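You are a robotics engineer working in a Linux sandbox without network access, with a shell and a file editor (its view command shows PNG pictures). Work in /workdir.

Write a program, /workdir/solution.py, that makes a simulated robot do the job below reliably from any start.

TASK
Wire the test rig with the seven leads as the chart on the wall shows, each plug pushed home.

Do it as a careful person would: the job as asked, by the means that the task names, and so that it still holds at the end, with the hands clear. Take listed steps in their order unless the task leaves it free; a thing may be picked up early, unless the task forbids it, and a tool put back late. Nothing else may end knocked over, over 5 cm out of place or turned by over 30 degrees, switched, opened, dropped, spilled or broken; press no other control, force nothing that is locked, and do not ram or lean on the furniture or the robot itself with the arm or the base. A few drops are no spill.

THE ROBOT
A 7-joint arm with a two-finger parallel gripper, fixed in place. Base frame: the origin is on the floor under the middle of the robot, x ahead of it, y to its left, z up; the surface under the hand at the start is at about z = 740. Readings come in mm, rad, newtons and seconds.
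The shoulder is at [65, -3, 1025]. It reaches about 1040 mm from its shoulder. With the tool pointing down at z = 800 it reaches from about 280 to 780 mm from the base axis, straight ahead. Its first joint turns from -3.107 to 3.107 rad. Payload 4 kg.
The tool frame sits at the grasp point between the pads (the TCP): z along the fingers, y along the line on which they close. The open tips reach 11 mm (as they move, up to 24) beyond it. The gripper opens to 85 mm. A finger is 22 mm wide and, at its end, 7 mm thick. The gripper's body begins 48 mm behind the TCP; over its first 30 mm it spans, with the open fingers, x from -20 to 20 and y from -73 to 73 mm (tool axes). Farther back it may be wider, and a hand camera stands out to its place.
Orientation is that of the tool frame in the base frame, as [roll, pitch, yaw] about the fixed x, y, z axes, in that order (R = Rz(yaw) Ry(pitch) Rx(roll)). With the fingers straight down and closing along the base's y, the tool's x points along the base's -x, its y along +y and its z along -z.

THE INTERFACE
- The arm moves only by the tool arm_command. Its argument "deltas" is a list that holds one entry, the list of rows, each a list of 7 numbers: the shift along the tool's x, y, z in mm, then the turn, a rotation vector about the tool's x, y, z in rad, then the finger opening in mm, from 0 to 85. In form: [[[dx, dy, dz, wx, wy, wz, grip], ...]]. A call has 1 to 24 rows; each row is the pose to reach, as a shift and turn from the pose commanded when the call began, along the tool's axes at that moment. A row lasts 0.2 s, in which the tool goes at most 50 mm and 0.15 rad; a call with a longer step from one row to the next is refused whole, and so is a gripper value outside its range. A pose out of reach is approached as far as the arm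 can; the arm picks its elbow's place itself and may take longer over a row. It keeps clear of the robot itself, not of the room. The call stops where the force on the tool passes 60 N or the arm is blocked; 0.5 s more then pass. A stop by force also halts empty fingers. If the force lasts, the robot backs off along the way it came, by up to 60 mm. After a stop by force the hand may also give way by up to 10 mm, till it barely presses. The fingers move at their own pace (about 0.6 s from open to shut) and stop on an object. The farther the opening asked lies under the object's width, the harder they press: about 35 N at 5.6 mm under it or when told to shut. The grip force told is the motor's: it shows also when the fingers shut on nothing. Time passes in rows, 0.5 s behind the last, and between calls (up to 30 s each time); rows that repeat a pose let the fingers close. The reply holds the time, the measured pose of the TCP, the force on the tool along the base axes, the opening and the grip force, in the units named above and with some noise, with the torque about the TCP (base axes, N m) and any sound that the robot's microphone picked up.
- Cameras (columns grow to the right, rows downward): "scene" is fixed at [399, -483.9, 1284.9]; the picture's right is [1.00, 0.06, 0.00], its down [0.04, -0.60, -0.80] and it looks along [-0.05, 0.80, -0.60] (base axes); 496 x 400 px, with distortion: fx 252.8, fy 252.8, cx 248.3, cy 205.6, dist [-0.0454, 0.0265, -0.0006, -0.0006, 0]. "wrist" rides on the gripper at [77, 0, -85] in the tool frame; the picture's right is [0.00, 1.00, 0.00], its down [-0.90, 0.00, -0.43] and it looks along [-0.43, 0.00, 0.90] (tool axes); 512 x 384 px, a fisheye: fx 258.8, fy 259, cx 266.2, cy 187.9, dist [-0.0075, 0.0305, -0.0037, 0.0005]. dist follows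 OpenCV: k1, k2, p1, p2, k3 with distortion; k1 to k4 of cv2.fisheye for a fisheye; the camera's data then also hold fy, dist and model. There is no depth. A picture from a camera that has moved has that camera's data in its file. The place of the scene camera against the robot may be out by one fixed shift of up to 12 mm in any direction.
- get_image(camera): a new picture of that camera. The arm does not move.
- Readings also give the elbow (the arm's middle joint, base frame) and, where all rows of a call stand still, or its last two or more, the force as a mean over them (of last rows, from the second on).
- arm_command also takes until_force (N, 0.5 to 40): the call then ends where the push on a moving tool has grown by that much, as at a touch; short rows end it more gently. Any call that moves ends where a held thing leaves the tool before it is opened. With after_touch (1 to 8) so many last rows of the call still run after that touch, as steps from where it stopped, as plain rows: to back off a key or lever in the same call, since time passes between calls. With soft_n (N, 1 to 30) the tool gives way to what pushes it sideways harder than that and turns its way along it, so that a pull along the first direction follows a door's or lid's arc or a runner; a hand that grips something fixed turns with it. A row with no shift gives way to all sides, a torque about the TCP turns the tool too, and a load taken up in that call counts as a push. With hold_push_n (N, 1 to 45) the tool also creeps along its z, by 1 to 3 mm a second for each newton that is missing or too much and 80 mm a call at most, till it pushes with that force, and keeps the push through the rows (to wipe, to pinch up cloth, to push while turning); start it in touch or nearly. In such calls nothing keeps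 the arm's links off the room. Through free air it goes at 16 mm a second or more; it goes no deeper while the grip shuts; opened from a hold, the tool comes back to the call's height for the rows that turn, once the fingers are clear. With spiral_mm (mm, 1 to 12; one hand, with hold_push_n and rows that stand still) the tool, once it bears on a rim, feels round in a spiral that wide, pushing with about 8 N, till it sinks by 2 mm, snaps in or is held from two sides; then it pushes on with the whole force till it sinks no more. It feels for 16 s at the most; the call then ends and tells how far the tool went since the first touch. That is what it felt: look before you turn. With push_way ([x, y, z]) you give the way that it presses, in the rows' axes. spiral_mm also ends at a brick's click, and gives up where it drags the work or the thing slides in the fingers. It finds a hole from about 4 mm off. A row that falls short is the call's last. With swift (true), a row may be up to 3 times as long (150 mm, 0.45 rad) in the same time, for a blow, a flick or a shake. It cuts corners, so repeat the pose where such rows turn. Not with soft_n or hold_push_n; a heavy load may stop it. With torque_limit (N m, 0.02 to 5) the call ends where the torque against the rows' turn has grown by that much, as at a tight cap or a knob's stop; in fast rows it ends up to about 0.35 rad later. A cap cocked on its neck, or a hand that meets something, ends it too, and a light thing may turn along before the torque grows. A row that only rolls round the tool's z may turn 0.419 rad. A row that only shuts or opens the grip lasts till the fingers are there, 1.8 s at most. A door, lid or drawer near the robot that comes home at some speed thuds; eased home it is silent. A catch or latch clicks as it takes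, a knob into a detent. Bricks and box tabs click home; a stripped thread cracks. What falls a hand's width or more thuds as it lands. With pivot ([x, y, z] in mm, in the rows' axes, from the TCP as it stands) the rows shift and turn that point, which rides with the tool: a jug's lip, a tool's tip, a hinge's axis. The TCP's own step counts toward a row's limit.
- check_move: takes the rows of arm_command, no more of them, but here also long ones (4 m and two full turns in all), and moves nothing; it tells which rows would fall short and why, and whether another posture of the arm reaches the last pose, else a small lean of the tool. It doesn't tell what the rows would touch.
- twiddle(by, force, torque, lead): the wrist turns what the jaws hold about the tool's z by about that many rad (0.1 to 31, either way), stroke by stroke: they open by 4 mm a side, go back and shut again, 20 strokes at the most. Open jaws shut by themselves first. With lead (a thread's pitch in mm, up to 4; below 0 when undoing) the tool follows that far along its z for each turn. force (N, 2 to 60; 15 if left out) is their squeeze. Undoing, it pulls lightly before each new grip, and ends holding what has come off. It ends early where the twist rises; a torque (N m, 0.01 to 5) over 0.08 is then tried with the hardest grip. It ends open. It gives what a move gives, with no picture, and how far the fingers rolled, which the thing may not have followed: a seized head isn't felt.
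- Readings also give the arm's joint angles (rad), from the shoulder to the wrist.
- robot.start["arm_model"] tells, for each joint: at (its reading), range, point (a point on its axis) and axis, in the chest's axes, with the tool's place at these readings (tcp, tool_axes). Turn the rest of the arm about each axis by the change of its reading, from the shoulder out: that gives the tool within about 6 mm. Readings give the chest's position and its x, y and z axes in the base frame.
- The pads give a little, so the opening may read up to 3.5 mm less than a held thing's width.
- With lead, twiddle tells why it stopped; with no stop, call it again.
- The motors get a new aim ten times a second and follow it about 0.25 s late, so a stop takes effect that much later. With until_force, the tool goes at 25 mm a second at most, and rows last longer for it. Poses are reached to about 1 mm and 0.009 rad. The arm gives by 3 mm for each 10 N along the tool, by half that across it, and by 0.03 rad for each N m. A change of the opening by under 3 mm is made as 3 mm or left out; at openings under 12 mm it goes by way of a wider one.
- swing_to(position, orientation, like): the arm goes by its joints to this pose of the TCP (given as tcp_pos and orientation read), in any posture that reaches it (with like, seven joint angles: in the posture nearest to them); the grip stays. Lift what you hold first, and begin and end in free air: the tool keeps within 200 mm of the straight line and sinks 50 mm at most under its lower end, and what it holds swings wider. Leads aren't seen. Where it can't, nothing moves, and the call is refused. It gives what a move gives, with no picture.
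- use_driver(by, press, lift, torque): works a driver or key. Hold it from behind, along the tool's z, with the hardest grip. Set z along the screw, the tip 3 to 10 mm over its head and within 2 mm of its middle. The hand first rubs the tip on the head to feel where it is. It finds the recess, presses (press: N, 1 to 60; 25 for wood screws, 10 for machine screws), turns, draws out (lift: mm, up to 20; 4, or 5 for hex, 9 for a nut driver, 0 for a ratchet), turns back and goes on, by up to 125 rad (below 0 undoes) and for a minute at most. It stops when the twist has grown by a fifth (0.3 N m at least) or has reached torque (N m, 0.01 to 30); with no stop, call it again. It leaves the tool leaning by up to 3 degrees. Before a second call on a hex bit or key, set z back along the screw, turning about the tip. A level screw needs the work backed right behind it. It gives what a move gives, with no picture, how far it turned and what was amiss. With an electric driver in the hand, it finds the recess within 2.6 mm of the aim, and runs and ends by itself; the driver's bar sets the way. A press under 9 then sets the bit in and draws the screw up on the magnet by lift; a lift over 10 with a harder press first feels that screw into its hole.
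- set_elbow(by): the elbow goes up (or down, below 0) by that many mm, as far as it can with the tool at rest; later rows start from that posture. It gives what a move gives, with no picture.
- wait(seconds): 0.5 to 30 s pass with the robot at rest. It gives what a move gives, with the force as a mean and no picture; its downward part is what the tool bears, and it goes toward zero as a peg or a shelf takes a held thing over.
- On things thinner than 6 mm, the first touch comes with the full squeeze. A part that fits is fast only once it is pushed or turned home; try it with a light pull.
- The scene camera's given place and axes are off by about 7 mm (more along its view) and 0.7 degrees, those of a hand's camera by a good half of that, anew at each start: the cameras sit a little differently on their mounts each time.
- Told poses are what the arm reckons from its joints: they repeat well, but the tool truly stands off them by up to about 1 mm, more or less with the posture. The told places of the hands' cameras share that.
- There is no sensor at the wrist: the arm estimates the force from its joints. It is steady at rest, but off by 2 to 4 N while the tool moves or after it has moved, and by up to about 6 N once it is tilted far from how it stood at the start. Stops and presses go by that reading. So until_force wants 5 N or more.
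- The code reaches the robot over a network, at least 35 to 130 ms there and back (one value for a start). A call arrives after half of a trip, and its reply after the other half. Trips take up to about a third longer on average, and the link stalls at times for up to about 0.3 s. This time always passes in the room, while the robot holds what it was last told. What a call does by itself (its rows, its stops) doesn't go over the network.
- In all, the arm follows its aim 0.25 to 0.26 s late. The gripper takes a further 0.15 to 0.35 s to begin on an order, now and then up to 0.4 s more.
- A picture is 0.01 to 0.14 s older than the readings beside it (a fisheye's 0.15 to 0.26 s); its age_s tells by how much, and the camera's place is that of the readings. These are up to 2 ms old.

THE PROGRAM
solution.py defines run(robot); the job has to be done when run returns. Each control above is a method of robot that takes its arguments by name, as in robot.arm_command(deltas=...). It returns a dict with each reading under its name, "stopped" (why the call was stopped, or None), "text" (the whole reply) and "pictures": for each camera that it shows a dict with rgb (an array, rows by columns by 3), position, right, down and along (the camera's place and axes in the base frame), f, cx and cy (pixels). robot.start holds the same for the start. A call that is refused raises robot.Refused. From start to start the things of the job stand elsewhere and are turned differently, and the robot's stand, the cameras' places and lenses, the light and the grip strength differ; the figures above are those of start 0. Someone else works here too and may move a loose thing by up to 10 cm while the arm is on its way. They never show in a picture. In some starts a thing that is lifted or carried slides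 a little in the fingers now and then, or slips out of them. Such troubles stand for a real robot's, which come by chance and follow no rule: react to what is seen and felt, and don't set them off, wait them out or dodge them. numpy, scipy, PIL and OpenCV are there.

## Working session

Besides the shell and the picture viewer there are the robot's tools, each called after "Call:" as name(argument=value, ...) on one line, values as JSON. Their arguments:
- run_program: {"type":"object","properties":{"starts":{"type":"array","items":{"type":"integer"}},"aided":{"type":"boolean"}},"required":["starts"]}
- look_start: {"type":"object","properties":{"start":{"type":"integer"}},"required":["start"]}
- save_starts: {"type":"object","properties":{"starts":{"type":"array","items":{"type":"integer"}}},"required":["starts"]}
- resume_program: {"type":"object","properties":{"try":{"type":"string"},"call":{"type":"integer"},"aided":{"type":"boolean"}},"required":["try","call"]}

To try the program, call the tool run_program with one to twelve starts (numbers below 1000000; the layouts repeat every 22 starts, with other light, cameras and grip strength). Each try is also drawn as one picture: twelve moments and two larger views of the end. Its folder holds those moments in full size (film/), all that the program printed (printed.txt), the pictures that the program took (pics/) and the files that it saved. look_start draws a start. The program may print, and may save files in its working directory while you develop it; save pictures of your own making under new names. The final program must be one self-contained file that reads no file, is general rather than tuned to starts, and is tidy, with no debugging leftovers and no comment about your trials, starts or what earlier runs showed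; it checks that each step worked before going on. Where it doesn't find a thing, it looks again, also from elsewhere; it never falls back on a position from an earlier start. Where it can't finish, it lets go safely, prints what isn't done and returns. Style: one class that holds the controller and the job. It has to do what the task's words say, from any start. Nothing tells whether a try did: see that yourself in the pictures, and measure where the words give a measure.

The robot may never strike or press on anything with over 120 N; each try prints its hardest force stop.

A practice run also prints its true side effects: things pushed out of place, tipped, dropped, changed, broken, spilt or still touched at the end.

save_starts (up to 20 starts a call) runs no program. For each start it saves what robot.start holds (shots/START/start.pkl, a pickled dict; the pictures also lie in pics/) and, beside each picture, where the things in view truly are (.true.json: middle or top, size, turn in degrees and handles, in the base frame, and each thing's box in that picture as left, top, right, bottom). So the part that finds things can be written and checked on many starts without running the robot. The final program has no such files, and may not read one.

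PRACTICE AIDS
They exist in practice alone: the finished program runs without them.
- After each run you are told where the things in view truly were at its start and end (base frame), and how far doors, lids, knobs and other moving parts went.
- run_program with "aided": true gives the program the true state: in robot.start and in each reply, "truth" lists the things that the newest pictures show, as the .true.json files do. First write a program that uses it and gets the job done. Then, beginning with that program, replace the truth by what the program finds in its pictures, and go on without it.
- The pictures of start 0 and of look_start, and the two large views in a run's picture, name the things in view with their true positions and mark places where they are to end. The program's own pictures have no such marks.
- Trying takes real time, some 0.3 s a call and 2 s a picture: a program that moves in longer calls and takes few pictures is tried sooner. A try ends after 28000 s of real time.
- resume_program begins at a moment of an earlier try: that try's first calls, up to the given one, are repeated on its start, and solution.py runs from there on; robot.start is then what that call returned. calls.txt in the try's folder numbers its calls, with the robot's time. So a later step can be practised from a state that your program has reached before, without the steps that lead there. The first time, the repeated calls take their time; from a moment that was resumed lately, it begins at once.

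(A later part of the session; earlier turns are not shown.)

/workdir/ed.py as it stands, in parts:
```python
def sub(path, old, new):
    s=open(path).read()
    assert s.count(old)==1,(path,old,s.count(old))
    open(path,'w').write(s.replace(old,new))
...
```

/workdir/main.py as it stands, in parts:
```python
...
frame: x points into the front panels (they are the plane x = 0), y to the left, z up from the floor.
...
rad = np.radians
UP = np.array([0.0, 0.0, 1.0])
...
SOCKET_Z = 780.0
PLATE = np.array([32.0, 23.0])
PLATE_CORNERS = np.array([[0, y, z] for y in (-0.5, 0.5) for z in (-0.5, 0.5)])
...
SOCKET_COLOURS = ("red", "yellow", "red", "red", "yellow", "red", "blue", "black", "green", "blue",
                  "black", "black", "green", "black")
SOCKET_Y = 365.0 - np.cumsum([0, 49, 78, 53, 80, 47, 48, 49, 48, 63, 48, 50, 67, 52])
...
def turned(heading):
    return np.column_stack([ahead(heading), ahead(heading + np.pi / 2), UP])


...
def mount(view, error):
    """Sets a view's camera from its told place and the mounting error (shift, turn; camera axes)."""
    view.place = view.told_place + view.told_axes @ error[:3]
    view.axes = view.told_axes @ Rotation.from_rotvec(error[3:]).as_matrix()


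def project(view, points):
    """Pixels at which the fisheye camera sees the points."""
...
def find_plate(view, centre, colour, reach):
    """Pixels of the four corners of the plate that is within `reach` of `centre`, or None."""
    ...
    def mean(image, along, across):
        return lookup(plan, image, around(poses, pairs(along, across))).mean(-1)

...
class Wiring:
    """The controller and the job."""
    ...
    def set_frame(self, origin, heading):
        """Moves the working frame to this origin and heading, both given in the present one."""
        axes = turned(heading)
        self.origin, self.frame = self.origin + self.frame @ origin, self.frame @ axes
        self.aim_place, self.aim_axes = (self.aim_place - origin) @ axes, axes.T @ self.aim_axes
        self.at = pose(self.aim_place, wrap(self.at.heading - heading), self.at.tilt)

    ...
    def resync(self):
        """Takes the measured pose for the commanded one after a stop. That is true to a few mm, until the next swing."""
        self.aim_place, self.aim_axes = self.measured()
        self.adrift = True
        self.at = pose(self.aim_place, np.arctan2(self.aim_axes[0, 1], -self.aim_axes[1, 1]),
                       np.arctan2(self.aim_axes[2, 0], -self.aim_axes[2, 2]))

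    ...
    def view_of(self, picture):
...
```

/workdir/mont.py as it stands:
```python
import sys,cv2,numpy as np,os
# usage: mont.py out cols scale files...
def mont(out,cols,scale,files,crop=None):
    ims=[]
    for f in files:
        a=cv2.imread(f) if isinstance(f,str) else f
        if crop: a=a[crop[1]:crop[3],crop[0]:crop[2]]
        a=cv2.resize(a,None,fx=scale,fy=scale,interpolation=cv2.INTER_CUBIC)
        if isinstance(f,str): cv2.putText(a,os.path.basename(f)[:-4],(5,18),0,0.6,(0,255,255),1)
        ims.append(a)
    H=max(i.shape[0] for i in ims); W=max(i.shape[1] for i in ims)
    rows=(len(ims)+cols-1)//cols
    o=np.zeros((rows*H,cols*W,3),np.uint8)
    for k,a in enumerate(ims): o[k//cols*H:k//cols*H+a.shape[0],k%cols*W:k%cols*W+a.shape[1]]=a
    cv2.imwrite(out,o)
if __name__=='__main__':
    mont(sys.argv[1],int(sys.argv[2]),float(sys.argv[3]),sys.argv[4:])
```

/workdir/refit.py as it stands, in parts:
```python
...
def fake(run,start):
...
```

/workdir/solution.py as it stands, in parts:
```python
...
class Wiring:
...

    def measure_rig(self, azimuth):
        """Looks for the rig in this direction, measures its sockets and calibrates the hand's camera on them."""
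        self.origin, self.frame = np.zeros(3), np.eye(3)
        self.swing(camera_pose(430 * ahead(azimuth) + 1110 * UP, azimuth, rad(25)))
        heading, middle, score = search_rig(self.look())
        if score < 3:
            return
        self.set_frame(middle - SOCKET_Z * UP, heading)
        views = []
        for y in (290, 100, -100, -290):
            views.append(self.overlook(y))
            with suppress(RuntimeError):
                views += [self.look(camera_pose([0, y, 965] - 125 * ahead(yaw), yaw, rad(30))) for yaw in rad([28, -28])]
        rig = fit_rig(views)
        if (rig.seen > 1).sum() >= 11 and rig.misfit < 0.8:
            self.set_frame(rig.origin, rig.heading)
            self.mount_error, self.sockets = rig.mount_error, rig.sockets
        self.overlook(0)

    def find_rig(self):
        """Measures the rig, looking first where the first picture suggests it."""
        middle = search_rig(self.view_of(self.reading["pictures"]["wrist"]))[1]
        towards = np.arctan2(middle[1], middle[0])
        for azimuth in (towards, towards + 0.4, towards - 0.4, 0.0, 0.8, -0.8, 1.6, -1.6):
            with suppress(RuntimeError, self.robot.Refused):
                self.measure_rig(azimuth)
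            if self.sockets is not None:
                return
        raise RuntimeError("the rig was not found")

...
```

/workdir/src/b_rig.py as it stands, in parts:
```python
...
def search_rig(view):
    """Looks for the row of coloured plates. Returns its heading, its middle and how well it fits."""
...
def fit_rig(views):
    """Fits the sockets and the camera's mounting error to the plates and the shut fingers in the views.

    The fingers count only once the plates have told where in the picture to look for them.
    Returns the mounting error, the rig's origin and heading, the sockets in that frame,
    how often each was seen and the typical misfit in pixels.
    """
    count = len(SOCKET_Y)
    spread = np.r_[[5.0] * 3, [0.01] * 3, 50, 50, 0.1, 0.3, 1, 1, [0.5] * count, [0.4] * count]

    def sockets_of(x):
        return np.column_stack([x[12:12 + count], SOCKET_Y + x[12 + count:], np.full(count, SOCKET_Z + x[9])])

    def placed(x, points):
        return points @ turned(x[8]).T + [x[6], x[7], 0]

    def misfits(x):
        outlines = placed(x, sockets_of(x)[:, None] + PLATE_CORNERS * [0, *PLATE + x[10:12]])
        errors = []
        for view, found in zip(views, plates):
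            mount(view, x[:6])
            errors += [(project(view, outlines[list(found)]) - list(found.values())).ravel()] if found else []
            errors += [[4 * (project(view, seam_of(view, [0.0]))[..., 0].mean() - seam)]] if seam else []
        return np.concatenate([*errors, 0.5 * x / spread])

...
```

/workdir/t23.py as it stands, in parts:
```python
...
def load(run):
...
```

```bash
cd /workdir && cat ed.py && cat refit.py && python3 - <<'E'
import pickle,numpy as np
np.set_printoptions(precision=1,suppress=True,linewidth=200)
R=pickle.load(open('fits.pkl','rb'))
for run,res in R:
    r=res[1]
    m=r['e'].mean(0)
    if abs(m).max()>1.2 or r['misfit']>0.3: print(run,round(r['misfit'],2),r['seen'],m,r['e'].std(0),r['mount'][:3],np.degrees(r['mount'][3:]),round(r['seam'],1))
E
```

```text
def sub(path, old, new):
    s=open(path).read()
    assert s.count(old)==1,(path,old,s.count(old))
    open(path,'w').write(s.replace(old,new))
def span(path, first, last, new):
    s=open(path).read(); i=s.index(first); j=s.index(last,i+1) if last else len(s)
    open(path,'w').write(s[:i]+new+s[j:])
A,B,C,D,E,Z=['/workdir/src/'+n+'.py' for n in ('a_base','b_rig','c_chart','d_plugs','e_plan','z_ctrl')]
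# rebuilds the controller's state for a run of the final build: refit.py run start
import sys,glob,json,os,pickle,cv2
from main import *
def fake(run,start):
    s=pickle.load(open('shots/%d/start.pkl'%start,'rb')); p=s['pictures']['wrist']; R=Rotation.from_euler('xyz',s['orientation']).as_matrix()
    cam=lambda c:np.column_stack([c['right'],c['down'],c['along']])
    X,t=R.T@cam(p),(np.array(p['position'])-s['tcp_pos'])@R
    out=[]
    for j in sorted(glob.glob(run+'/pics/*_wrist.json'),key=lambda f:int(os.path.basename(f).split('_')[0])):
        c=json.load(open(j)); c['rgb']=cv2.imread(j[:-4]+'png')[...,::-1].copy(); T=Rotation.from_matrix(cam(c)@X.T)
        out.append((dict(tcp_pos=np.array(c['position'])-T.as_matrix()@t,orientation=T.as_euler('xyz'),width=0.0),c))
    return s,out
def refit(run,start):
    s,P=fake(run,start); w=Wiring(SimpleNamespace(start=s)); w.resync()
    def view(k): w.reading=P[k][0]; return w.view_of(P[k][1])
    heading,middle,score=search_rig(view(1)); w.set_frame(middle-SOCKET_Z*UP,heading)
    rig=fit_rig([view(k) for k in range(2,14)]); w.set_frame(rig.origin,rig.heading); print(rig.seen,rig.misfit,w.origin)
    return dict(origin=w.origin.tolist(),frame=w.frame.tolist(),mount_error=rig.mount_error.tolist(),sockets=rig.sockets.tolist(),
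                links=[(0,2),(1,4),(3,5),(6,9),(7,10),(8,12),(11,13)],seated=[],opening=0.0)
if __name__=='__main__':
    st=refit(sys.argv[1],int(sys.argv[2])); st['seated']=eval(sys.argv[3]); st['opening']=float(sys.argv[4])
    pickle.dump({int(sys.argv[5]):(0,0,dict(state=st))},open(sys.argv[1]+'/log.pkl','wb'))
023_start128 0.33 13 [-1.   0.9  0.3] [0.6 0.3 0. ] [ 1.7 -6.7 -2.4] [ 0.2 -0.1  0.2] 0.0
023_start129 0.2 14 [-1.6  1.   0.1] [0.2 0.3 0. ] [ -0.9  -0.2 -10.7] [0.3 0.1 0.4] 0.1
025_start147 0.2 14 [-0.7 -1.3 -0.3] [0.6 0.2 0. ] [-6.3  4.  -9.1] [-0.2  0.3  0.5] 0.0
025_start154 0.21 13 [ 0.3  1.5 -0. ] [0.7 0.2 0. ] [3.7 1.5 1.6] [-0.4  0.3  0.5] -0.0
026_start145 0.36 14 [-0.3  1.   0. ] [0.5 1.  0. ] [-0.7 -1.  -1.6] [-0.2 -0.2  0.1] 0.1
026_start150 0.33 13 [ 2.7  1.  -0. ] [0.8 0.5 0. ] [-1.5  1.2 -6.5] [-0.  -0.   0.4] -0.1
032_start163 0.15 14 [0.3 1.5 0. ] [0.2 0.2 0. ] [-1.9  4.2 -4.6] [-0.4  0.4 -0.1] 0.0
035_start182 0.36 13 [0.3 0.7 3.4] [0.6 0.4 0. ] [ 3.5 -3.2 -1.2] [-0.   0.2  0.4] 0.0
035_start193 0.16 13 [-1.5  0.2  0.1] [0.2 0.4 0. ] [-0.4 -2.7  0.9] [0.2 0.2 0. ] -0.0
040_start183 0.17 12 [0.  0.  4.9] [0.1 0.2 0. ] [ 7.1 -2.8 -0.2] [-0.6  0.3 -0.3] -0.0
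```

```bash
cd /workdir && cat src/a_base.py
```

```text
"""Wires the test rig with its seven leads, as the chart on the wall shows.

Lengths are in mm and angles in rad. Once the rig is found, everything is reckoned in the rig
frame: x points into the front panels (they are the plane x = 0), y to the left, z up from the floor.
"""
from contextlib import suppress
from functools import lru_cache
from itertools import combinations, permutations
from types import SimpleNamespace

import cv2
import numpy as np
from scipy import ndimage
from scipy.optimize import least_squares
from scipy.spatial.transform import Rotation

rad = np.radians
UP = np.array([0.0, 0.0, 1.0])

# The rig: its sockets from left to right, each in the middle of a coloured plate.
TABLE_Z = 740.0
SOCKET_Z = 780.0
PLATE = np.array([32.0, 23.0])
PLATE_CORNERS = np.array([[0, y, z] for y in (-0.5, 0.5) for z in (-0.5, 0.5)])
SOCKET_NAMES = ("hub DC IN", "hub NET", "supply OUT 1", "supply OUT 2", "console NET", "console DC IN",
                "console USB", "console VIDEO", "console AUDIO", "analyser USB", "analyser IN",
                "analyser OUT", "monitor AUDIO", "monitor VIDEO")
SOCKET_COLOURS = ("red", "yellow", "red", "red", "yellow", "red", "blue", "black", "green", "blue",
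                  "black", "black", "green", "black")
SOCKET_Y = 365.0 - np.cumsum([0, 49, 78, 53, 80, 47, 48, 49, 48, 63, 48, 50, 67, 52])
# Devices as (left side, right side, top).
DEVICES = ((392, 288, 807), (274, 149, 843), (132, -114, 808), (-125, -271, 828), (-285, -401, 905))
WALL_X = 200.0
TABLE_X, TABLE_Y = (-328.0, 0.0), (-408.0, 412.0)

# The leads: width and height of a plug's body, and the length of its metal tip.
PLUGS = {"red": (13.0, 13.0, 9.0), "yellow": (16.0, 14.0, 12.0), "blue": (18.0, 12.0, 8.5),
         "green": (12.0, 12.0, 14.0), "black": (21.0, 12.0, 8.5)}
COLOURS = list(PLUGS)
BODY = 30.0
CABLE = 368.0
STRIDE = 6.0
# From this score on, a sighting of a plug is trusted.
SURE = 1.05
# A gripped plug is drawn this far back before it is lifted, so that no cable stays on its nose.
DRAW = 26.0
# With the TCP this high, the fingers are beyond the reach of a lead that is plugged in.
FREE_Z = 985.0
# Ways to offer a plug that may sit askew in the fingers: nose up (degrees), to the left, up.
# The later ones are tried only when a new grip hasn't helped.
OFFERS = ((0, 0, 0), (0, -2.5, 0), (0, 2.5, 0), (-6, 0, -3), (0, 0, -3), (6, 0, 0), (-11, 0, -5.5), (13, 0, 0), (0, 0, 3), (19, 0, 0))

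# The hand, in tool axes.
CAMERA = np.array([77.0, 0.0, -85.0])
FINGER_END = 24.0
FINGER_HALF = 11.0
WRIST_BEHIND = 309.5
SAG, NOD = 0.35, 0.0025
SHOULDER = np.array([60.0, 0.0, 1025.0])
UPPER_ARM, FOREARM = 420.0, 315.0


# ---------------------------------------------------------------- geometry and the camera

def ahead(heading):
    return np.array([np.cos(heading), np.sin(heading), 0.0])


def turned(heading):
    return np.column_stack([ahead(heading), ahead(heading + np.pi / 2), UP])


def wrap(angle):
    return (angle + np.pi) % (2 * np.pi) - np.pi


def ramp(value, low, high):
    return np.clip((value - low) / (high - low), 0.0, 1.0)


def hand_axes(heading, tilt):
    """Tool axes with the fingers `tilt` off the vertical towards `heading`, the camera in front."""
    x = np.cos(tilt) * ahead(heading) + np.sin(tilt) * UP
    z = np.sin(tilt) * ahead(heading) - np.cos(tilt) * UP
    return np.column_stack([x, np.cross(z, x), z])


def box(xs, ys, zs):
    return np.array([[x, y, z] for x in xs for y in ys for z in zs], float)


def gripper_parts(opening):
    """The palm, and the pad, carrier and two links of each finger, as convex parts in tool axes."""
    y = opening / 2
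    end = FINGER_END - 57 + np.sqrt(57 ** 2 - (y - 5) ** 2)
    crank = 0.58 - np.arcsin((y - 5) / 57)
    knuckle_y, knuckle_z = 31 + 32 * np.cos(crank), -85 + 32 * np.sin(crank)
    finger = [box((-11, 11), (y, y + 7.5), (end, end - 38)),
              np.vstack([box((-8, 8), (y, y + 12.5), (end - 10, end - 38)), box((-8, 8), (y + 15,), (end - 38,))]),
              np.vstack([box((-19, 19), (y + 1, y + 14), (end - 46,)), box((-19, 19), (7, 19), (-85,)),
                         box((-8, 8), (y + 25,), (end - 48,))]),
              np.vstack([box((-14, 14), (y + 18, y + 31), (end - 50,)),
                         box((-14, 14), (knuckle_y + 7,), (knuckle_z + 4, knuckle_z - 7)), box((-14, 14), (25,), (-85,))])]
    palm = np.vstack([box((-20, 20), (-30, 30), (-55,)), box((-33, 33), (-33, 33), (-90,))])
    return [palm] + [part * [1, side, 1] for part in finger for side in (1, -1)]


def pose(place, heading, tilt):
    return SimpleNamespace(place=np.array(place, float), heading=heading, tilt=tilt)


def between(start, end, step):
    """Poses along the straight way from one pose to another, at most a step apart, without the first."""
    shift, turn, nod = end.place - start.place, end.heading - start.heading, end.tilt - start.tilt
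    count = int(max(1, np.ceil(np.linalg.norm(shift) / step), np.ceil(np.hypot(turn, nod) / 0.12)))
    return [pose(start.place + share * shift, start.heading + share * turn, start.tilt + share * nod)
            for share in np.arange(1, count + 1) / count]


def shifted(start, shift):
    return pose(start.place + shift, start.heading, start.tilt)


def drawn_back(start, distance):
    """The pose that lies this far back along the fingers."""
    return shifted(start, -distance * hand_axes(start.heading, start.tilt)[:, 2])


@lru_cache(maxsize=None)
def hand_points(opening):
    """Points all over the hand, in tool axes, and the margin that each needs (some for the cameras)."""
    housings = [np.vstack([box((96,), (-22, 22), (-76,)), box((58,), (-22, 22), (-94,)), box((107,), (-22, 22), (-99, -117))]),
                box((-58, 78), (-48, 48), (-150, -190)), box((-58,), (-22, 22), (-75, -125))]
    points = [np.unique(np.vstack([(part[:, None] * share + part * (1 - share)).reshape(-1, 3)
                                   for part in parts for share in (0.25, 0.5)]).round(1), axis=0)
              for parts in (gripper_parts(opening), housings)]
    return np.vstack(points), np.repeat([0.0, 10.0], [len(part) for part in points])


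def seated_box(socket):
    """The lowest and the highest corner of the plug in a socket, with its boot."""
    width, height, _ = PLUGS[SOCKET_COLOURS[socket]]
    return [0, SOCKET_Y[socket], SOCKET_Z] + np.array([[-BODY - 8, -width / 2, -height / 2], [0, width / 2, height / 2]])


def clearance(target, opening, seated=()):
    """How far the hand stays from the devices, the wall and the plugs in these sockets (up to 30)."""
    points, margins = hand_points(round(opening))
    points = target.place + points @ hand_axes(target.heading, target.tilt).T
    obstacles = [((0, right, 0), (WALL_X, left, top)) for left, right, top in DEVICES]
    obstacles += [((WALL_X, -2000, 0), (2000, 2000, 2000)), *map(seated_box, seated)]
    near = points[:, 0] > -75
    return min((np.linalg.norm(points[near] - np.clip(points[near], *corners), axis=1) - margins[near]).min(initial=30.0)
               for corners in obstacles)


def posture(place, axes):
    """Joint angles that bring the tool to a pose in the base frame with the elbow up."""
    wrist = place - WRIST_BEHIND * axes[:, 2] - SHOULDER
    reach = np.linalg.norm(wrist)
    turn = np.arctan2(wrist[1], wrist[0])
    lean = np.arccos(wrist[2] / reach) - np.arccos(np.clip((UPPER_ARM ** 2 + reach ** 2 - FOREARM ** 2) / (2 * UPPER_ARM * reach), -1, 1))
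    bend = np.arccos(np.clip((reach ** 2 - UPPER_ARM ** 2 - FOREARM ** 2) / (2 * UPPER_ARM * FOREARM), -1, 1))
    roll, pitch, spin = (Rotation.from_euler("ZY", [turn, lean + bend]).inv() * Rotation.from_matrix(axes * [-1, -1, 1])).as_euler("ZYZ")
    return np.array([turn, lean, 0.0, bend, -roll, pitch, -spin])


def camera_pose(place, heading, tilt):
    """The pose of the hand that brings its camera to `place`."""
    return pose(np.array(place, float) - hand_axes(heading, tilt) @ CAMERA, heading, tilt)


def mount(view, error):
    """Sets a view's camera from its told place and the mounting error (shift, turn; camera axes)."""
    view.place = view.told_place + view.told_axes @ error[:3]
    view.axes = view.told_axes @ Rotation.from_rotvec(error[3:]).as_matrix()


def project(view, points):
    """Pixels at which the fisheye camera sees the points."""
    x, y, z = np.moveaxis((points - view.place) @ view.axes, -1, 0)
    off = np.hypot(x, y) + 1e-9
    angle = np.arctan2(off, z)
    scale = angle * np.polyval([*view.dist[::-1], 1.0], angle * angle) / off
    return np.stack([x * scale, y * scale], -1) * view.focal + view.centre


def sample(view, image, points):
    """The values of an image of this view at a grid of points in the room."""
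    pixels = project(view, points).astype(np.float32)
    return cv2.remap(image, pixels[..., 0], pixels[..., 1], cv2.INTER_LINEAR)


def in_sight(view, points):
    """Which points of a grid lie in the picture and aren't hidden by the hand."""
    return sample(view, view.clear, points) > 0.5


def outline(view, parts):
    """A mask of the pixels covered by these convex parts, each given by its corners."""
    mask = np.zeros(view.rgb.shape[:2], np.uint8)
    for corners in parts:
        cv2.fillConvexPoly(mask, cv2.convexHull(np.round(project(view, corners)).astype(np.int32)), 1)
    return mask


def unhidden(view, seated):
    """A mask of the pixels inside the lens's circle that show neither the fingers nor a seated plug."""
    plugs = [box(*seated_box(socket).T) for socket in seated]
    hidden = outline(view, [view.tcp + part @ view.tool.T for part in gripper_parts(view.opening)]
                     + [corners for corners in plugs if ((corners - view.place) @ view.axes[:, 2] > 20).all()])
    rows, columns = np.indices(hidden.shape)
    hidden[np.hypot(columns - view.centre[0], rows - view.centre[1]) > 268] = 1
    hidden[[0, -1]] = hidden[:, [0, -1]] = 1
    return 1 - cv2.dilate(hidden, np.ones((5, 5), np.uint8)).astype(np.float32)


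def grid(origin, first, second, first_steps, second_steps):
    """Points origin + a * first + b * second, with a along the rows and b along the columns."""
    return origin + np.multiply.outer(first_steps, first)[:, None] + np.multiply.outer(second_steps, second)


def steps(low, high, step):
    return np.arange(low, high + step / 2, step)


def chroma(rgb, blur=0.7):
    """Per pixel: log red/green, log green/blue and log brightness."""
    red, green, blue = np.moveaxis(np.log(cv2.GaussianBlur(rgb.astype(np.float32), (0, 0), blur) + 8), -1, 0)
    return np.stack([red - green, green - blue, (red + green + blue) / 3], -1)


def tint(rgb, colour):
    """Per pixel: how strongly it tends towards a lead's colour."""
    a, b, light = np.moveaxis(chroma(rgb, 1.0), -1, 0)
    return {"red": a, "yellow": b + a / 2, "blue": -a - b, "green": b / 2 - a, "black": -light - 0.8 * (a + b)}[colour]
```

```bash
cd /workdir && cp src/b_rig.py /tmp/b_rig_before.py && python3 - <<'E'
from ed import *
sub(B,"50, 50, 0.1, 0.3, 1, 1, [0.5]","50, 50, 0.1, 1, 1, [0.5]")
sub(B,"np.column_stack([x[12:12 + count], SOCKET_Y + x[12 + count:], np.full(count, SOCKET_Z + x[9])])","np.column_stack([x[11:11 + count], SOCKET_Y + x[11 + count:], np.full(count, SOCKET_Z)])")
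sub(B,"PLATE + x[10:12]","PLATE + x[9:11]")
E
python3 build.py && cat > t57.py <<'E'
import glob,pickle,copy,sys,os,time
from refit import *
from multiprocessing import Pool
np.set_printoptions(precision=1,suppress=True,linewidth=200)
def job(run):
    s,P=fake(run,0); w=Wiring(SimpleNamespace(start=s)); w.resync()
    def view(k): w.reading=P[k][0]; return w.view_of(P[k][1])
    heading,middle,score=search_rig(view(1)); w.set_frame(middle-SOCKET_Z*UP,heading)
    V=[view(k) for k in range(2,14)]
    t=time.time(); r=fit_rig(V); t=time.time()-t; o=w.origin+w.frame@r.origin; h=heading+r.heading; H=np.round(h/rad(45))*rad(45)
    S=(o+r.sockets@turned(h).T)@turned(H); e=(S-np.c_[np.full(14,585.),SOCKET_Y-63,np.full(14,780)]+25)%50-25
    print(run[5:],round(r.misfit,2),r.seen,e.mean(0),e.std(0),r.mount_error[:3],np.degrees(r.mount_error[3:]),round(t,1),flush=True)
    return run[5:],dict(misfit=r.misfit,seen=r.seen,e=e,mount=r.mount_error)
if __name__=='__main__':
    runs=sys.argv[1:] or sorted(glob.glob('runs/02[356]_*')+glob.glob('runs/03[25]_*')+glob.glob('runs/040_*'))
    with Pool(2) as p: R=p.map(job,runs)
    if not sys.argv[1:]: pickle.dump(R,open('fits2.pkl','wb'))
E
cat main.py | head -5; cat build.py; python3 t57.py runs/040_start183 runs/035_start182 runs/026_start150 runs/026_start145 runs/023_start128 runs/023_start129 runs/025_start147 runs/040_start184
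```

```text
"""Wires the test rig with its seven leads, as the chart on the wall shows.

Lengths are in mm and angles in rad. Once the rig is found, everything is reckoned in the rig
frame: x points into the front panels (they are the plane x = 0), y to the left, z up from the floor.
"""
import glob,sys,re,pickle
code=''.join(open(f).read() for f in sorted(glob.glob('/workdir/src/[a-z]_*.py')))
open('/workdir/main.py','w').write(code)
REC='''

class _Rec:
    def __init__(s, r):
        s.r = r; s.start = r.start; s.Refused = r.Refused; s.log = [('start', {}, s.lean(r.start))]; s.w = None
    def lean(s, rep):
        rep = dict(rep)
        if rep.get('pictures'):
            rep['pictures'] = {c: {k: v for k, v in p.items() if k != 'rgb'} for c, p in rep['pictures'].items()}
        w = getattr(s, '__dict__').get('w')
        if w is not None:
            rep['state'] = dict(origin=w.origin.tolist(), frame=w.frame.tolist(), mount_error=w.mount_error.tolist(),
                                sockets=None if w.sockets is None else w.sockets.tolist(), links=w.links, seated=sorted(w.seated), opening=float(w.opening))
        return rep
    def __getattr__(s, name):
        def call(**kw):
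            try:
                rep = getattr(s.r, name)(**kw)
            except s.Refused as e:
                s.log.append((name, kw, str(e))); raise
            s.log.append((name, kw, s.lean(rep)))
            return rep
        return call


_STATE = %s
def run(robot):
    import pickle
    import sys
    rec = _Rec(robot)
    out, sys.stdout = sys.stdout, open('say.txt', 'w')
    try:
        w = rec.w = Wiring(rec)
        if _STATE:
            for k, v in _STATE.items():
                setattr(w, k, set(v) if k == 'seated' else v if k in ('links', 'opening') else np.array(v))
            w.resync()
            w.find_rig = w.find_links = lambda: None
        %s
    finally:
        pickle.dump(rec.log, open('log.pkl', 'wb'))
        sys.stdout.close(); sys.stdout = out
        print(''.join([l[:100].rstrip() + chr(10) for l in open('say.txt') if not l[0].isdigit()][-4:]))
'''
state=None; act='w.work()'
if 'resume' in sys.argv:
    i=sys.argv.index('resume'); log=pickle.load(open(sys.argv[i+1]+'/log.pkl','rb')); state=log[int(sys.argv[i+2])][2]['state']
    print(state['seated'])
if 'act' in sys.argv:
    act=open(sys.argv[sys.argv.index('act')+1]).read().replace('\n','\n        ')
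if 'final' in sys.argv:
    code=re.sub(r'    def say\(self, \*words\):\n.*\n\n','',code)
    code=re.sub(r'^ *self\.say\(.*\n','',code,flags=re.M)
    code=re.sub(r'^.*# DEV\n','',code,flags=re.M)
    open('/workdir/solution.py','w').write(code)
else:
    open('/workdir/solution.py','w').write(code+REC%(repr(state),act))
035_start182 0.4 [2 4 5 5 5 5 2 5 6 4 6 5 3 3] [0.3 0.7 0. ] [0.6 0.4 0. ] [ 3.4 -2.4  2.5] [0.1 0.2 0.4] 1.6
026_start150 0.33 [3 4 5 6 6 6 1 5 5 4 6 5 4 3] [2.7 1.  0. ] [0.8 0.5 0. ] [-1.5  1.2 -6.5] [-0.  -0.   0.4] 5.5
040_start183 0.23 [1 3 5 6 5 4 2 5 4 5 5 5 3 3] [-0.   0.2  0. ] [0.2 0.2 0. ] [ 6.7 -1.5  5.1] [-0.4  0.4 -0.3] 4.6
023_start128 0.33 [1 4 5 6 6 6 2 5 3 5 6 5 4 3] [-1.1  0.9  0. ] [0.6 0.3 0. ] [ 1.7 -6.6 -2.1] [ 0.2 -0.1  0.2] 5.1
026_start145 0.35 [3 3 5 6 6 5 4 5 5 4 4 5 3 3] [-0.3  1.   0. ] [0.6 0.9 0. ] [-0.7 -0.9 -1.6] [-0.2 -0.2  0.1] 5.8
023_start129 0.21 [3 3 5 6 5 6 1 5 5 3 6 5 4 3] [-1.6  1.   0. ] [0.3 0.4 0. ] [ -1.   -0.2 -10.6] [0.3 0.1 0.4] 5.5
025_start147 0.2 [2 4 5 6 5 6 4 5 5 4 6 5 4 3] [-0.7 -1.3  0. ] [0.6 0.2 0. ] [-6.3  3.9 -9.4] [-0.2  0.3  0.5] 5.1
040_start184 0.15 [2 4 5 5 6 5 1 5 3 5 6 5 4 3] [-0.2  0.7  0. ] [0.3 0.1 0. ] [-0.2 -2.4  3. ] [-0.   0.4  0.2] 1.2
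```

Call:
save_starts(starts=[183,182])

```text
shots/183: start.pkl, pics/000_scene.true.json, pics/000_wrist.true.json
shots/182: start.pkl, pics/000_scene.true.json, pics/000_wrist.true.json
```

```bash
cd /workdir && python3 build.py final && ls runs/040_start183 && cat runs/040_start183/printed.txt | tail -20
```

```text
calls.txt
film
film.png
pics
printed.txt
solution.py
Not plugged in: console NET, console USB, console VIDEO, analyser USB, analyser IN, analyser OUT, monitor VIDEO
```

```bash
cd /workdir && python3 - <<'E'
import json
for s in (183,182):
    t=json.load(open(f'shots/{s}/pics/000_scene.true.json'))
    print(type(t), (list(t.keys()) if isinstance(t,dict) else len(t)))
    L=t if isinstance(t,list) else t.get('things',t)
    for x in (L if isinstance(L,list) else L.items())[:14]:
        print(str(x)[:220])
E
```

```text
<class 'dict'> ['time_s', 'things']
{'name': 'red power lead', 'centre': [453.0, 166.0, 745.0], 'corners': [[386.0, 163.0, 746.0], [406.0, 112.0, 742.0], [542.0, 186.0, 746.0], [521.0, 229.0, 746.0]], 'top_z': 752.0, 'box': [186, 237, 237, 270]}
{'name': 'red power plug', 'centre': [541.0, 239.0, 746.0], 'size': [13.0, 13.0, 50.0], 'yaw': -64.0, 'tilt': 90, 'foot_top_z': [740.0, 753.0], 'box': [176, 268, 192, 278]}
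{'name': 'red power plug', 'centre': [562.0, 196.0, 746.0], 'size': [13.0, 13.0, 50.0], 'yaw': -64.0, 'tilt': 90, 'foot_top_z': [740.0, 753.0], 'box': [171, 257, 187, 266]}
{'name': 'yellow network lead', 'centre': [359.0, 223.0, 743.0], 'corners': [[288.0, 243.0, 742.0], [427.0, 159.0, 747.0], [449.0, 202.0, 747.0], [305.0, 275.0, 742.0]], 'top_z': 747.0, 'box': [216, 248, 271, 277]}
{'name': 'yellow network plug', 'centre': [471.0, 190.0, 747.0], 'size': [16.0, 14.0, 53.0], 'yaw': -118.0, 'tilt': 90, 'foot_top_z': [740.0, 754.0], 'box': [200, 253, 216, 261]}
{'name': 'yellow network plug', 'centre': [449.0, 148.0, 747.0], 'size': [16.0, 14.0, 53.0], 'yaw': -118.0, 'tilt': 90, 'foot_top_z': [740.0, 754.0], 'box': [208, 242, 223, 249]}
{'name': 'red power lead', 'centre': [426.0, -11.0, 748.0], 'corners': [[358.0, -7.0, 745.0], [376.0, -59.0, 745.0], [512.0, -5.0, 746.0], [505.0, 42.0, 746.0]], 'top_z': 755.0, 'box': [199, 204, 240, 226]}
{'name': 'red power plug', 'centre': [528.0, 45.0, 746.0], 'size': [13.0, 13.0, 50.0], 'yaw': -82.0, 'tilt': 90, 'foot_top_z': [740.0, 753.0], 'box': [187, 223, 200, 229]}
{'name': 'red power plug', 'centre': [534.0, -2.0, 746.0], 'size': [13.0, 13.0, 50.0], 'yaw': -82.0, 'tilt': 90, 'foot_top_z': [740.0, 753.0], 'box': [186, 215, 199, 221]}
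{'name': 'blue usb lead', 'centre': [360.0, 36.0, 743.0], 'corners': [[290.0, 63.0, 742.0], [419.0, -36.0, 746.0], [447.0, 3.0, 746.0], [314.0, 91.0, 742.0]], 'top_z': 746.0, 'box': [216, 210, 260, 232]}
{'name': 'blue usb plug', 'centre': [465.0, -11.0, 746.0], 'size': [18.0, 12.0, 49.0], 'yaw': -126.0, 'tilt': 90, 'foot_top_z': [740.0, 752.0], 'box': [206, 212, 216, 218]}
{'name': 'blue usb plug', 'centre': [437.0, -50.0, 746.0], 'size': [18.0, 12.0, 49.0], 'yaw': -126.0, 'tilt': 90, 'foot_top_z': [740.0, 752.0], 'box': [213, 205, 224, 211]}
{'name': 'black video lead', 'centre': [393.0, -211.0, 743.0], 'corners': [[317.0, -207.0, 742.0], [326.0, -245.0, 742.0], [488.0, -213.0, 746.0], [474.0, -167.0, 746.0]], 'top_z': 746.0, 'box': [207, 179, 245, 192]}
{'name': 'black video plug', 'centre': [496.0, -162.0, 746.0], 'size': [21.0, 12.0, 49.0], 'yaw': -76.0, 'tilt': 90, 'foot_top_z': [740.0, 752.0], 'box': [199, 190, 210, 195]}
<class 'dict'> ['time_s', 'things']
{'name': 'red power lead', 'centre': [184.0, 428.0, 743.0], 'corners': [[126.0, 381.0, 742.0], [153.0, 356.0, 742.0], [256.0, 488.0, 746.0], [217.0, 516.0, 746.0]], 'top_z': 746.0, 'box': [287, 322, 344, 344]}
{'name': 'red power plug', 'centre': [230.0, 534.0, 746.0], 'size': [13.0, 13.0, 50.0], 'yaw': -36.0, 'tilt': 90, 'foot_top_z': [740.0, 753.0], 'box': [272, 338, 289, 344]}
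{'name': 'red power plug', 'centre': [269.0, 506.0, 746.0], 'size': [13.0, 13.0, 50.0], 'yaw': -36.0, 'tilt': 90, 'foot_top_z': [740.0, 753.0], 'box': [271, 320, 287, 326]}
{'name': 'yellow network lead', 'centre': [285.0, 328.0, 744.0], 'corners': [[244.0, 266.0, 744.0], [277.0, 256.0, 747.0], [334.0, 408.0, 747.0], [289.0, 421.0, 747.0]], 'top_z': 747.0, 'box': [289, 274, 337, 302]}
{'name': 'yellow network plug', 'centre': [296.0, 445.0, 747.0], 'size': [16.0, 14.0, 53.0], 'yaw': -15.0, 'tilt': 90, 'foot_top_z': [740.0, 754.0], 'box': [280, 299, 296, 308]}
{'name': 'yellow network plug', 'centre': [341.0, 431.0, 747.0], 'size': [16.0, 14.0, 53.0], 'yaw': -17.0, 'tilt': 90, 'foot_top_z': [740.0, 754.0], 'box': [274, 286, 289, 293]}
{'name': 'red power lead', 'centre': [331.0, 279.0, 743.0], 'corners': [[283.0, 216.0, 742.0], [411.0, 324.0, 746.0], [385.0, 356.0, 746.0], [264.0, 247.0, 742.0]], 'top_z': 746.0, 'box': [290, 257, 338, 279]}
{'name': 'red power plug', 'centre': [399.0, 373.0, 746.0], 'size': [13.0, 13.0, 50.0], 'yaw': -41.0, 'tilt': 90, 'foot_top_z': [740.0, 753.0], 'box': [277, 265, 290, 270]}
{'name': 'red power plug', 'centre': [428.0, 339.0, 746.0], 'size': [13.0, 13.0, 50.0], 'yaw': -48.0, 'tilt': 90, 'foot_top_z': [740.0, 753.0], 'box': [279, 253, 292, 259]}
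{'name': 'blue usb lead', 'centre': [398.0, 222.0, 743.0], 'corners': [[339.0, 175.0, 742.0], [490.0, 236.0, 746.0], [471.0, 280.0, 746.0], [327.0, 210.0, 742.0]], 'top_z': 746.0, 'box': [289, 232, 333, 260]}
{'name': 'blue usb plug', 'centre': [491.0, 289.0, 746.0], 'size': [18.0, 12.0, 49.0], 'yaw': -67.0, 'tilt': 90, 'foot_top_z': [740.0, 752.0], 'box': [279, 235, 290, 243]}
{'name': 'blue usb plug', 'centre': [511.0, 245.0, 746.0], 'size': [18.0, 12.0, 49.0], 'yaw': -67.0, 'tilt': 90, 'foot_top_z': [740.0, 752.0], 'box': [284, 227, 295, 234]}
{'name': 'black video lead', 'centre': [498.0, 128.0, 743.0], 'corners': [[449.0, 69.0, 742.0], [584.0, 165.0, 746.0], [554.0, 203.0, 746.0], [427.0, 101.0, 742.0]], 'top_z': 746.0, 'box': [290, 211, 330, 229]}
{'name': 'black video plug', 'centre': [572.0, 217.0, 746.0], 'size': [21.0, 12.0, 49.0], 'yaw': -52.0, 'tilt': 90, 'foot_top_z': [740.0, 752.0], 'box': [279, 215, 290, 222]}
```

```bash
cd /workdir && python3 - <<'E'
import json
for s in (183,182):
    t=json.load(open(f'shots/{s}/pics/000_scene.true.json'))
    for x in t['things']:
        if 'lead' not in x['name'] and 'plug' not in x['name']: print({k:v for k,v in x.items() if k!='box'})
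E
```

```text
(no output)
```

```bash
cd /workdir && cat > t58.py <<'E'
import sys
from refit import *
import main
np.set_printoptions(precision=1,suppress=True,linewidth=200)
run=sys.argv[1]
s,P=fake(run,0); w=Wiring(SimpleNamespace(start=s)); w.resync()
def view(k): w.reading=P[k][0]; return w.view_of(P[k][1])
heading,middle,score=search_rig(view(1)); w.set_frame(middle-SOCKET_Z*UP,heading)
V=[view(k) for k in range(2,14)]
r=fit_rig(V)
tiles=[]
for i,v in enumerate(V):
    mount(v,r.mount_error)
    C=r.sockets@turned(r.heading).T+r.origin
    out=[]
    for k,c in enumerate(C):
        px=find_plate(v,c,SOCKET_COLOURS[k],3)
        if px is not None:
            e=project(v,c+(PLATE_CORNERS*[0,*PLATE])@turned(r.heading).T)-px
            out.append('%d:(%.1f,%.1f)'%(k,*e.mean(0)))
    print(i,' '.join(out))
E
python3 t58.py runs/040_start183; python3 t58.py runs/035_start182; python3 t58.py runs/026_start150; python3 t58.py runs/040_start184
```

```text
0 0:(-0.1,0.2) 2:(-0.1,-0.0) 3:(-0.1,0.1) 4:(-0.4,0.4)
1 1:(0.1,-0.5) 2:(0.3,-0.3) 3:(0.2,-0.2) 4:(-0.1,-0.5)
2 1:(0.3,0.0) 2:(0.2,0.3) 3:(0.0,0.4)
3 2:(-1.0,-0.5) 3:(-0.9,-0.5) 5:(-0.8,-0.5) 7:(-0.8,-0.5)
4 3:(0.0,-0.3) 4:(0.4,-0.4) 5:(0.3,-0.3) 7:(-0.1,-0.1)
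5 1:(-0.3,0.3) 2:(0.2,0.2) 3:(0.5,0.2) 4:(0.4,0.2) 5:(0.2,0.5)
6 6:(-0.3,-0.4) 7:(-0.0,0.2) 8:(-0.2,0.1) 9:(-0.1,-0.0) 10:(-0.2,0.1) 11:(-0.2,0.1)
7 7:(0.3,-0.1) 9:(0.7,-0.3) 10:(0.6,-0.2) 11:(0.2,-0.2)
8 4:(-0.0,0.3) 5:(0.2,0.2) 6:(1.0,0.5) 7:(0.6,0.3) 8:(0.4,0.4) 9:(0.2,0.2) 10:(-0.0,0.3)
9 9:(0.1,0.4) 10:(-0.2,-0.1) 11:(-0.3,-0.0) 12:(-0.4,-0.1) 13:(-0.3,-0.1)
10 11:(0.2,-0.2) 12:(0.4,-0.2) 13:(0.4,-0.1)
11 8:(0.9,0.9) 9:(-0.2,0.2) 10:(0.2,0.1) 11:(0.4,0.3) 12:(0.2,0.4) 13:(0.2,0.4)
0 0:(-0.3,0.3) 1:(-0.5,0.7) 2:(-0.7,0.8) 3:(-1.0,0.8) 4:(-1.5,0.9)
1 1:(0.2,0.1) 2:(0.2,0.2) 3:(-0.2,0.2) 4:(-0.6,-0.3)
2 0:(0.2,0.2) 1:(0.1,0.5) 2:(-0.1,0.8)
3 2:(-0.4,-0.3) 3:(-0.6,-0.2) 5:(-0.6,-0.2) 6:(-0.7,-1.1) 7:(-0.8,-0.2) 8:(-0.8,-0.7)
4 3:(0.4,0.1) 4:(0.3,-0.1) 5:(0.3,-0.2) 7:(0.1,-0.6) 8:(0.4,-1.1)
5 1:(-0.9,-0.5) 2:(-0.3,-0.7) 3:(-0.0,-0.6) 4:(-0.0,-0.5) 5:(0.0,-0.5)
6 4:(-0.2,0.0) 5:(-0.2,-0.0) 7:(-0.2,-0.1) 8:(0.0,0.1) 9:(-0.2,-0.5) 10:(-0.2,-0.4) 11:(-0.2,-0.2)
7 7:(0.8,0.3) 8:(1.3,-0.2) 9:(1.2,-0.3) 10:(0.9,-0.3) 11:(0.9,-0.1)
8 4:(0.7,1.4) 5:(0.9,1.4) 6:(1.7,0.8) 7:(1.2,1.5) 8:(1.0,1.1) 9:(0.8,1.3) 10:(0.7,1.5)
9 8:(0.2,-0.0) 9:(0.9,0.7) 10:(0.3,0.0) 11:(0.5,0.3) 12:(0.6,-0.0) 13:(0.7,0.0)
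10 10:(-0.1,-1.1) 11:(-0.2,-1.3) 12:(-0.2,-2.1) 13:(-0.2,-2.5)
11 8:(-0.5,0.3) 9:(-0.4,0.2) 10:(-0.1,0.4) 11:(0.2,0.5) 12:(0.3,0.3) 13:(0.3,0.3)
0 0:(0.1,0.0) 1:(0.0,0.2) 2:(0.2,0.3) 3:(-0.1,0.4) 4:(-0.4,0.4)
1 0:(-0.4,-0.0) 1:(-1.3,-0.0) 2:(-0.9,0.0) 3:(-1.0,0.1) 4:(-1.1,-0.2) 5:(-1.2,-0.3)
2 0:(0.0,-0.2) 1:(0.4,-0.0) 2:(0.3,0.1) 3:(0.1,0.3)
3 2:(-0.3,-0.3) 3:(-0.3,-0.2) 4:(-0.3,-0.0) 5:(-0.2,-0.1) 7:(-0.3,-0.2)
4 3:(0.1,-0.5) 4:(0.3,-0.5) 5:(0.3,-0.3) 7:(0.3,-0.6)
5 1:(-0.8,-0.8) 2:(-0.2,-1.2) 3:(0.2,-1.2) 4:(0.5,-1.3) 5:(0.7,-1.0)
6 5:(-0.4,-0.1) 7:(-0.4,-0.2) 8:(-0.3,-0.5) 10:(-0.1,-0.5) 11:(-0.1,-0.4)
7 7:(0.3,0.2) 9:(1.1,-0.3) 10:(0.6,-0.1) 11:(0.4,0.0) 12:(0.1,-0.3)
8 4:(0.3,1.1) 5:(0.5,1.4) 6:(0.5,0.2) 7:(0.7,1.4) 8:(0.8,2.1) 9:(0.6,0.6) 10:(0.7,1.0)
9 9:(-0.1,-0.1) 10:(-0.1,0.2) 11:(-0.1,0.3) 12:(-0.2,0.2) 13:(-0.1,0.2)
10 10:(0.9,-0.2) 11:(0.9,0.0) 12:(0.9,0.1) 13:(0.8,-0.1)
11 8:(0.5,1.0) 9:(-0.5,0.2) 10:(-0.4,0.6) 11:(-0.2,0.8) 12:(-0.1,0.6) 13:(-0.1,0.5)
0 0:(-0.1,-0.2) 1:(-0.2,-0.1) 2:(-0.2,-0.0) 3:(-0.2,0.1)
1 1:(0.3,-0.4) 2:(0.4,-0.2) 3:(0.2,0.0) 4:(-0.1,-0.2)
2 0:(0.4,0.6) 1:(0.4,0.5) 2:(0.4,0.5)
3 2:(-0.4,-0.1) 3:(-0.4,-0.1) 4:(-0.2,-0.0) 5:(-0.3,-0.3) 7:(-0.3,-0.1) 8:(-0.4,-0.0)
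4 3:(0.0,0.1) 4:(0.3,0.1) 5:(0.2,0.1) 7:(0.1,0.0)
5 1:(-0.5,0.1) 2:(-0.3,-0.0) 3:(-0.0,-0.0) 4:(0.1,-0.3) 5:(0.1,-0.2)
6 5:(-0.1,0.1) 6:(0.3,0.3) 7:(0.1,0.0) 8:(0.1,-0.0) 9:(-0.1,0.6) 10:(0.1,0.0) 11:(0.0,0.0)
7 7:(-0.1,-0.1) 8:(0.2,0.1) 9:(0.1,-0.3) 10:(-0.1,-0.3) 11:(-0.3,-0.3) 12:(-0.6,-0.5)
8 4:(-0.1,0.3) 5:(-0.1,0.3) 6:(0.5,0.5) 7:(0.2,0.0) 9:(0.1,-0.1) 10:(0.1,0.1)
9 8:(0.0,0.0) 9:(0.6,0.3) 10:(0.4,-0.1) 11:(0.5,-0.1) 12:(0.5,-0.2) 13:(0.6,-0.0)
10 10:(-0.0,-0.1) 11:(0.1,0.0) 12:(0.1,0.1) 13:(-0.0,-0.1)
11 8:(0.0,0.4) 9:(-0.2,0.1) 10:(0.0,0.2) 11:(0.1,0.2) 12:(0.1,0.3) 13:(-0.1,0.2)
```

```bash
cd /workdir && timeout 570 python3 t57.py > /tmp/fits2.txt; python3 - <<'E'
import pickle,numpy as np
np.set_printoptions(precision=2,suppress=True,linewidth=200)
R=pickle.load(open('/workdir/fits2.pkl','rb'))
m=np.array([r['misfit'] for _,r in R]); e=np.array([r['e'].mean(0) for _,r in R]); seen=np.array([(r['seen']>1).sum() for _,r in R])
print(len(R),np.sort(m)[-10:],np.median(m),seen.min(),e.mean(0),e.std(0),abs(e).max(0))
M=np.array([r['mount'] for _,r in R]); print(M[:,:3].mean(0),M[:,:3].std(0),abs(M[:,:3]).max(0),np.degrees(M[:,3:].std(0)))
E
```

```text
69 [0.23 0.25 0.26 0.27 0.27 0.28 0.33 0.33 0.35 0.4 ] 0.17287296561806897 11 [-0.01  0.18  0.  ] [0.62 0.58 0.  ] [2.67 1.55 0.  ]
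[-0.11  0.48 -0.07] [2.35 2.77 4.38] [ 6.7   8.11 13.84] [0.29 0.26 0.27]
```

```bash
cd /workdir && python3 - <<'E'
from ed import *
sub(Z,'''    def measure_rig(self, azimuth):
        """Looks for the rig in this direction, measures its sockets and calibrates the hand's camera on them."""''','''    def measure_rig(self, azimuth, tolerance):
        """Looks for the rig in this direction, measures its sockets and calibrates the hand's camera on them."""''')
sub(Z,"if (rig.seen > 1).sum() >= 11 and rig.misfit < 0.8:","if (rig.seen > 1).sum() >= 10 and rig.misfit < tolerance:")
sub(Z,'''        for azimuth in (towards, towards + 0.4, towards - 0.4, 0.0, 0.8, -0.8, 1.6, -1.6):
            with suppress(RuntimeError, self.robot.Refused):
                self.measure_rig(azimuth)''','''        for attempt, azimuth in enumerate((towards, towards + 0.4, towards - 0.4, 0.0, 0.8, -0.8, 1.6, -1.6, towards)):
            with suppress(RuntimeError, self.robot.Refused):
                self.measure_rig(azimuth, min(0.45 + 0.1 * attempt, 0.8))''')
E
python3 build.py final && python3 lint.py; diff final_v11.py solution.py; cp solution.py final_v12.py; rm -rf src_v12; cp -r src src_v12; grep -n "say\|DEV" solution.py; wc -l solution.py
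```

```text
1353 42                 print(f"Setback: {error}")
1364 38             print(f"Stopped: {error}")
1366 102         print(f"Not plugged in: {', '.join(undone)}" if undone else "All seven leads are plugged in.")
312a313
>     The fingers count only once the plates have told where in the picture to look for them.
317c318
<     spread = np.r_[[5.0] * 3, [0.01] * 3, 50, 50, 0.1, 0.3, 1, 1, [0.5] * count, [0.4] * count]
---
>     spread = np.r_[[5.0] * 3, [0.01] * 3, 50, 50, 0.1, 1, 1, [0.5] * count, [0.4] * count]
320c321
<         return np.column_stack([x[12:12 + count], SOCKET_Y + x[12 + count:], np.full(count, SOCKET_Z + x[9])])
---
>         return np.column_stack([x[11:11 + count], SOCKET_Y + x[11 + count:], np.full(count, SOCKET_Z)])
326c327
<         outlines = placed(x, sockets_of(x)[:, None] + PLATE_CORNERS * [0, *PLATE + x[10:12]])
---
>         outlines = placed(x, sockets_of(x)[:, None] + PLATE_CORNERS * [0, *PLATE + x[9:11]])
331c332
<             errors += [[4 * (project(view, seam_of(view, [0.0]))[..., 0].mean() - seam)]]
---
>             errors += [[4 * (project(view, seam_of(view, [0.0]))[..., 0].mean() - seam)]] if seam else []
334,335c335,336
<     x, seam = np.zeros(len(spread)), np.median([find_seam(view) for view in views])
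<     for reach in (14, 6, 3):
---
>     x = np.zeros(len(spread))
>     for reach in (18, 9, 6, 3):
340a342
>         seam = np.median([find_seam(view) for view in views]) if reach < 9 else None
952c954
<     def measure_rig(self, azimuth):
---
>     def measure_rig(self, azimuth, tolerance):
966c968
<         if (rig.seen > 1).sum() >= 11 and rig.misfit < 0.8:
---
>         if (rig.seen > 1).sum() >= 10 and rig.misfit < tolerance:
975c977
<         for azimuth in (towards, towards + 0.4, towards - 0.4, 0.0, 0.8, -0.8, 1.6, -1.6):
---
>         for attempt, azimuth in enumerate((towards, towards + 0.4, towards - 0.4, 0.0, 0.8, -0.8, 1.6, -1.6, towards)):
977c979
<                 self.measure_rig(azimuth)
---
>                 self.measure_rig(azimuth, min(0.45 + 0.1 * attempt, 0.8))
32:DEVICES = ((392, 288, 807), (274, 149, 843), (132, -114, 808), (-125, -271, 828), (-285, -401, 905))
150:    obstacles = [((0, right, 0), (WALL_X, left, top)) for left, right, top in DEVICES]
1370 solution.py
```

```bash
cd /workdir && cat ends3.py && python3 ends3.py x runs/040_start*
```

```text
import sys,glob,json,os,numpy as np,cv2
from mont import mont
rows=[];charts=[]
for run in sys.argv[2:]:
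    J=sorted(glob.glob(run+'/pics/*_wrist.json'),key=lambda f:int(os.path.basename(f).split('_')[0]))
    C=[json.load(open(j)) for j in J]
    insp=[(j,c) for j,c in zip(J,C) if abs(c['position'][2]-990)<3 and c['along'][2]<-0.99]
    keep=insp[-6:]
    last=J.index(keep[-1][0]); 
    keep.sort(key=lambda jc:np.dot(jc[1]['position'],jc[1]['right']))
    print(run[5:],'inspection pictures',len(insp),'pictures after the last',len(J)-1-last)
    strip=np.hstack([cv2.imread(j[:-4]+'png')[98:182,180:352] for j,c in keep])
    strip=cv2.resize((255*(strip/255.)**0.75).astype(np.uint8),None,fx=1.85,fy=1.85,interpolation=cv2.INTER_CUBIC)
    cv2.putText(strip,run[-3:],(3,150),0,0.6,(0,0,255),2); rows.append(strip)
    j=[j for j,c in zip(J,C) if c['position'][2]>1135 and c['along'][2]>-0.8][-1]
    im=cv2.imread(j[:-4]+'png')[0:230,40:490].copy(); cv2.putText(im,run[-3:],(3,18),0,0.6,(0,0,255),2); charts.append(im)
cv2.imwrite('v/a.png',np.vstack(rows[:6])); cv2.imwrite('v/b.png',np.vstack(rows[6:])); mont('v/c.png',3,1.1,charts)
040_start177 inspection pictures 12 pictures after the last 1
040_start178 inspection pictures 6 pictures after the last 1
040_start179 inspection pictures 6 pictures after the last 1
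040_start180 inspection pictures 9 pictures after the last 4
040_start181 inspection pictures 9 pictures after the last 4
040_start183 inspection pictures 60 pictures after the last 319
040_start184 inspection pictures 9 pictures after the last 1
040_start188 inspection pictures 12 pictures after the last 1
040_start204 inspection pictures 6 pictures after the last 1
040_start215 inspection pictures 12 pictures after the last 1
040_start219 inspection pictures 12 pictures after the last 1
```

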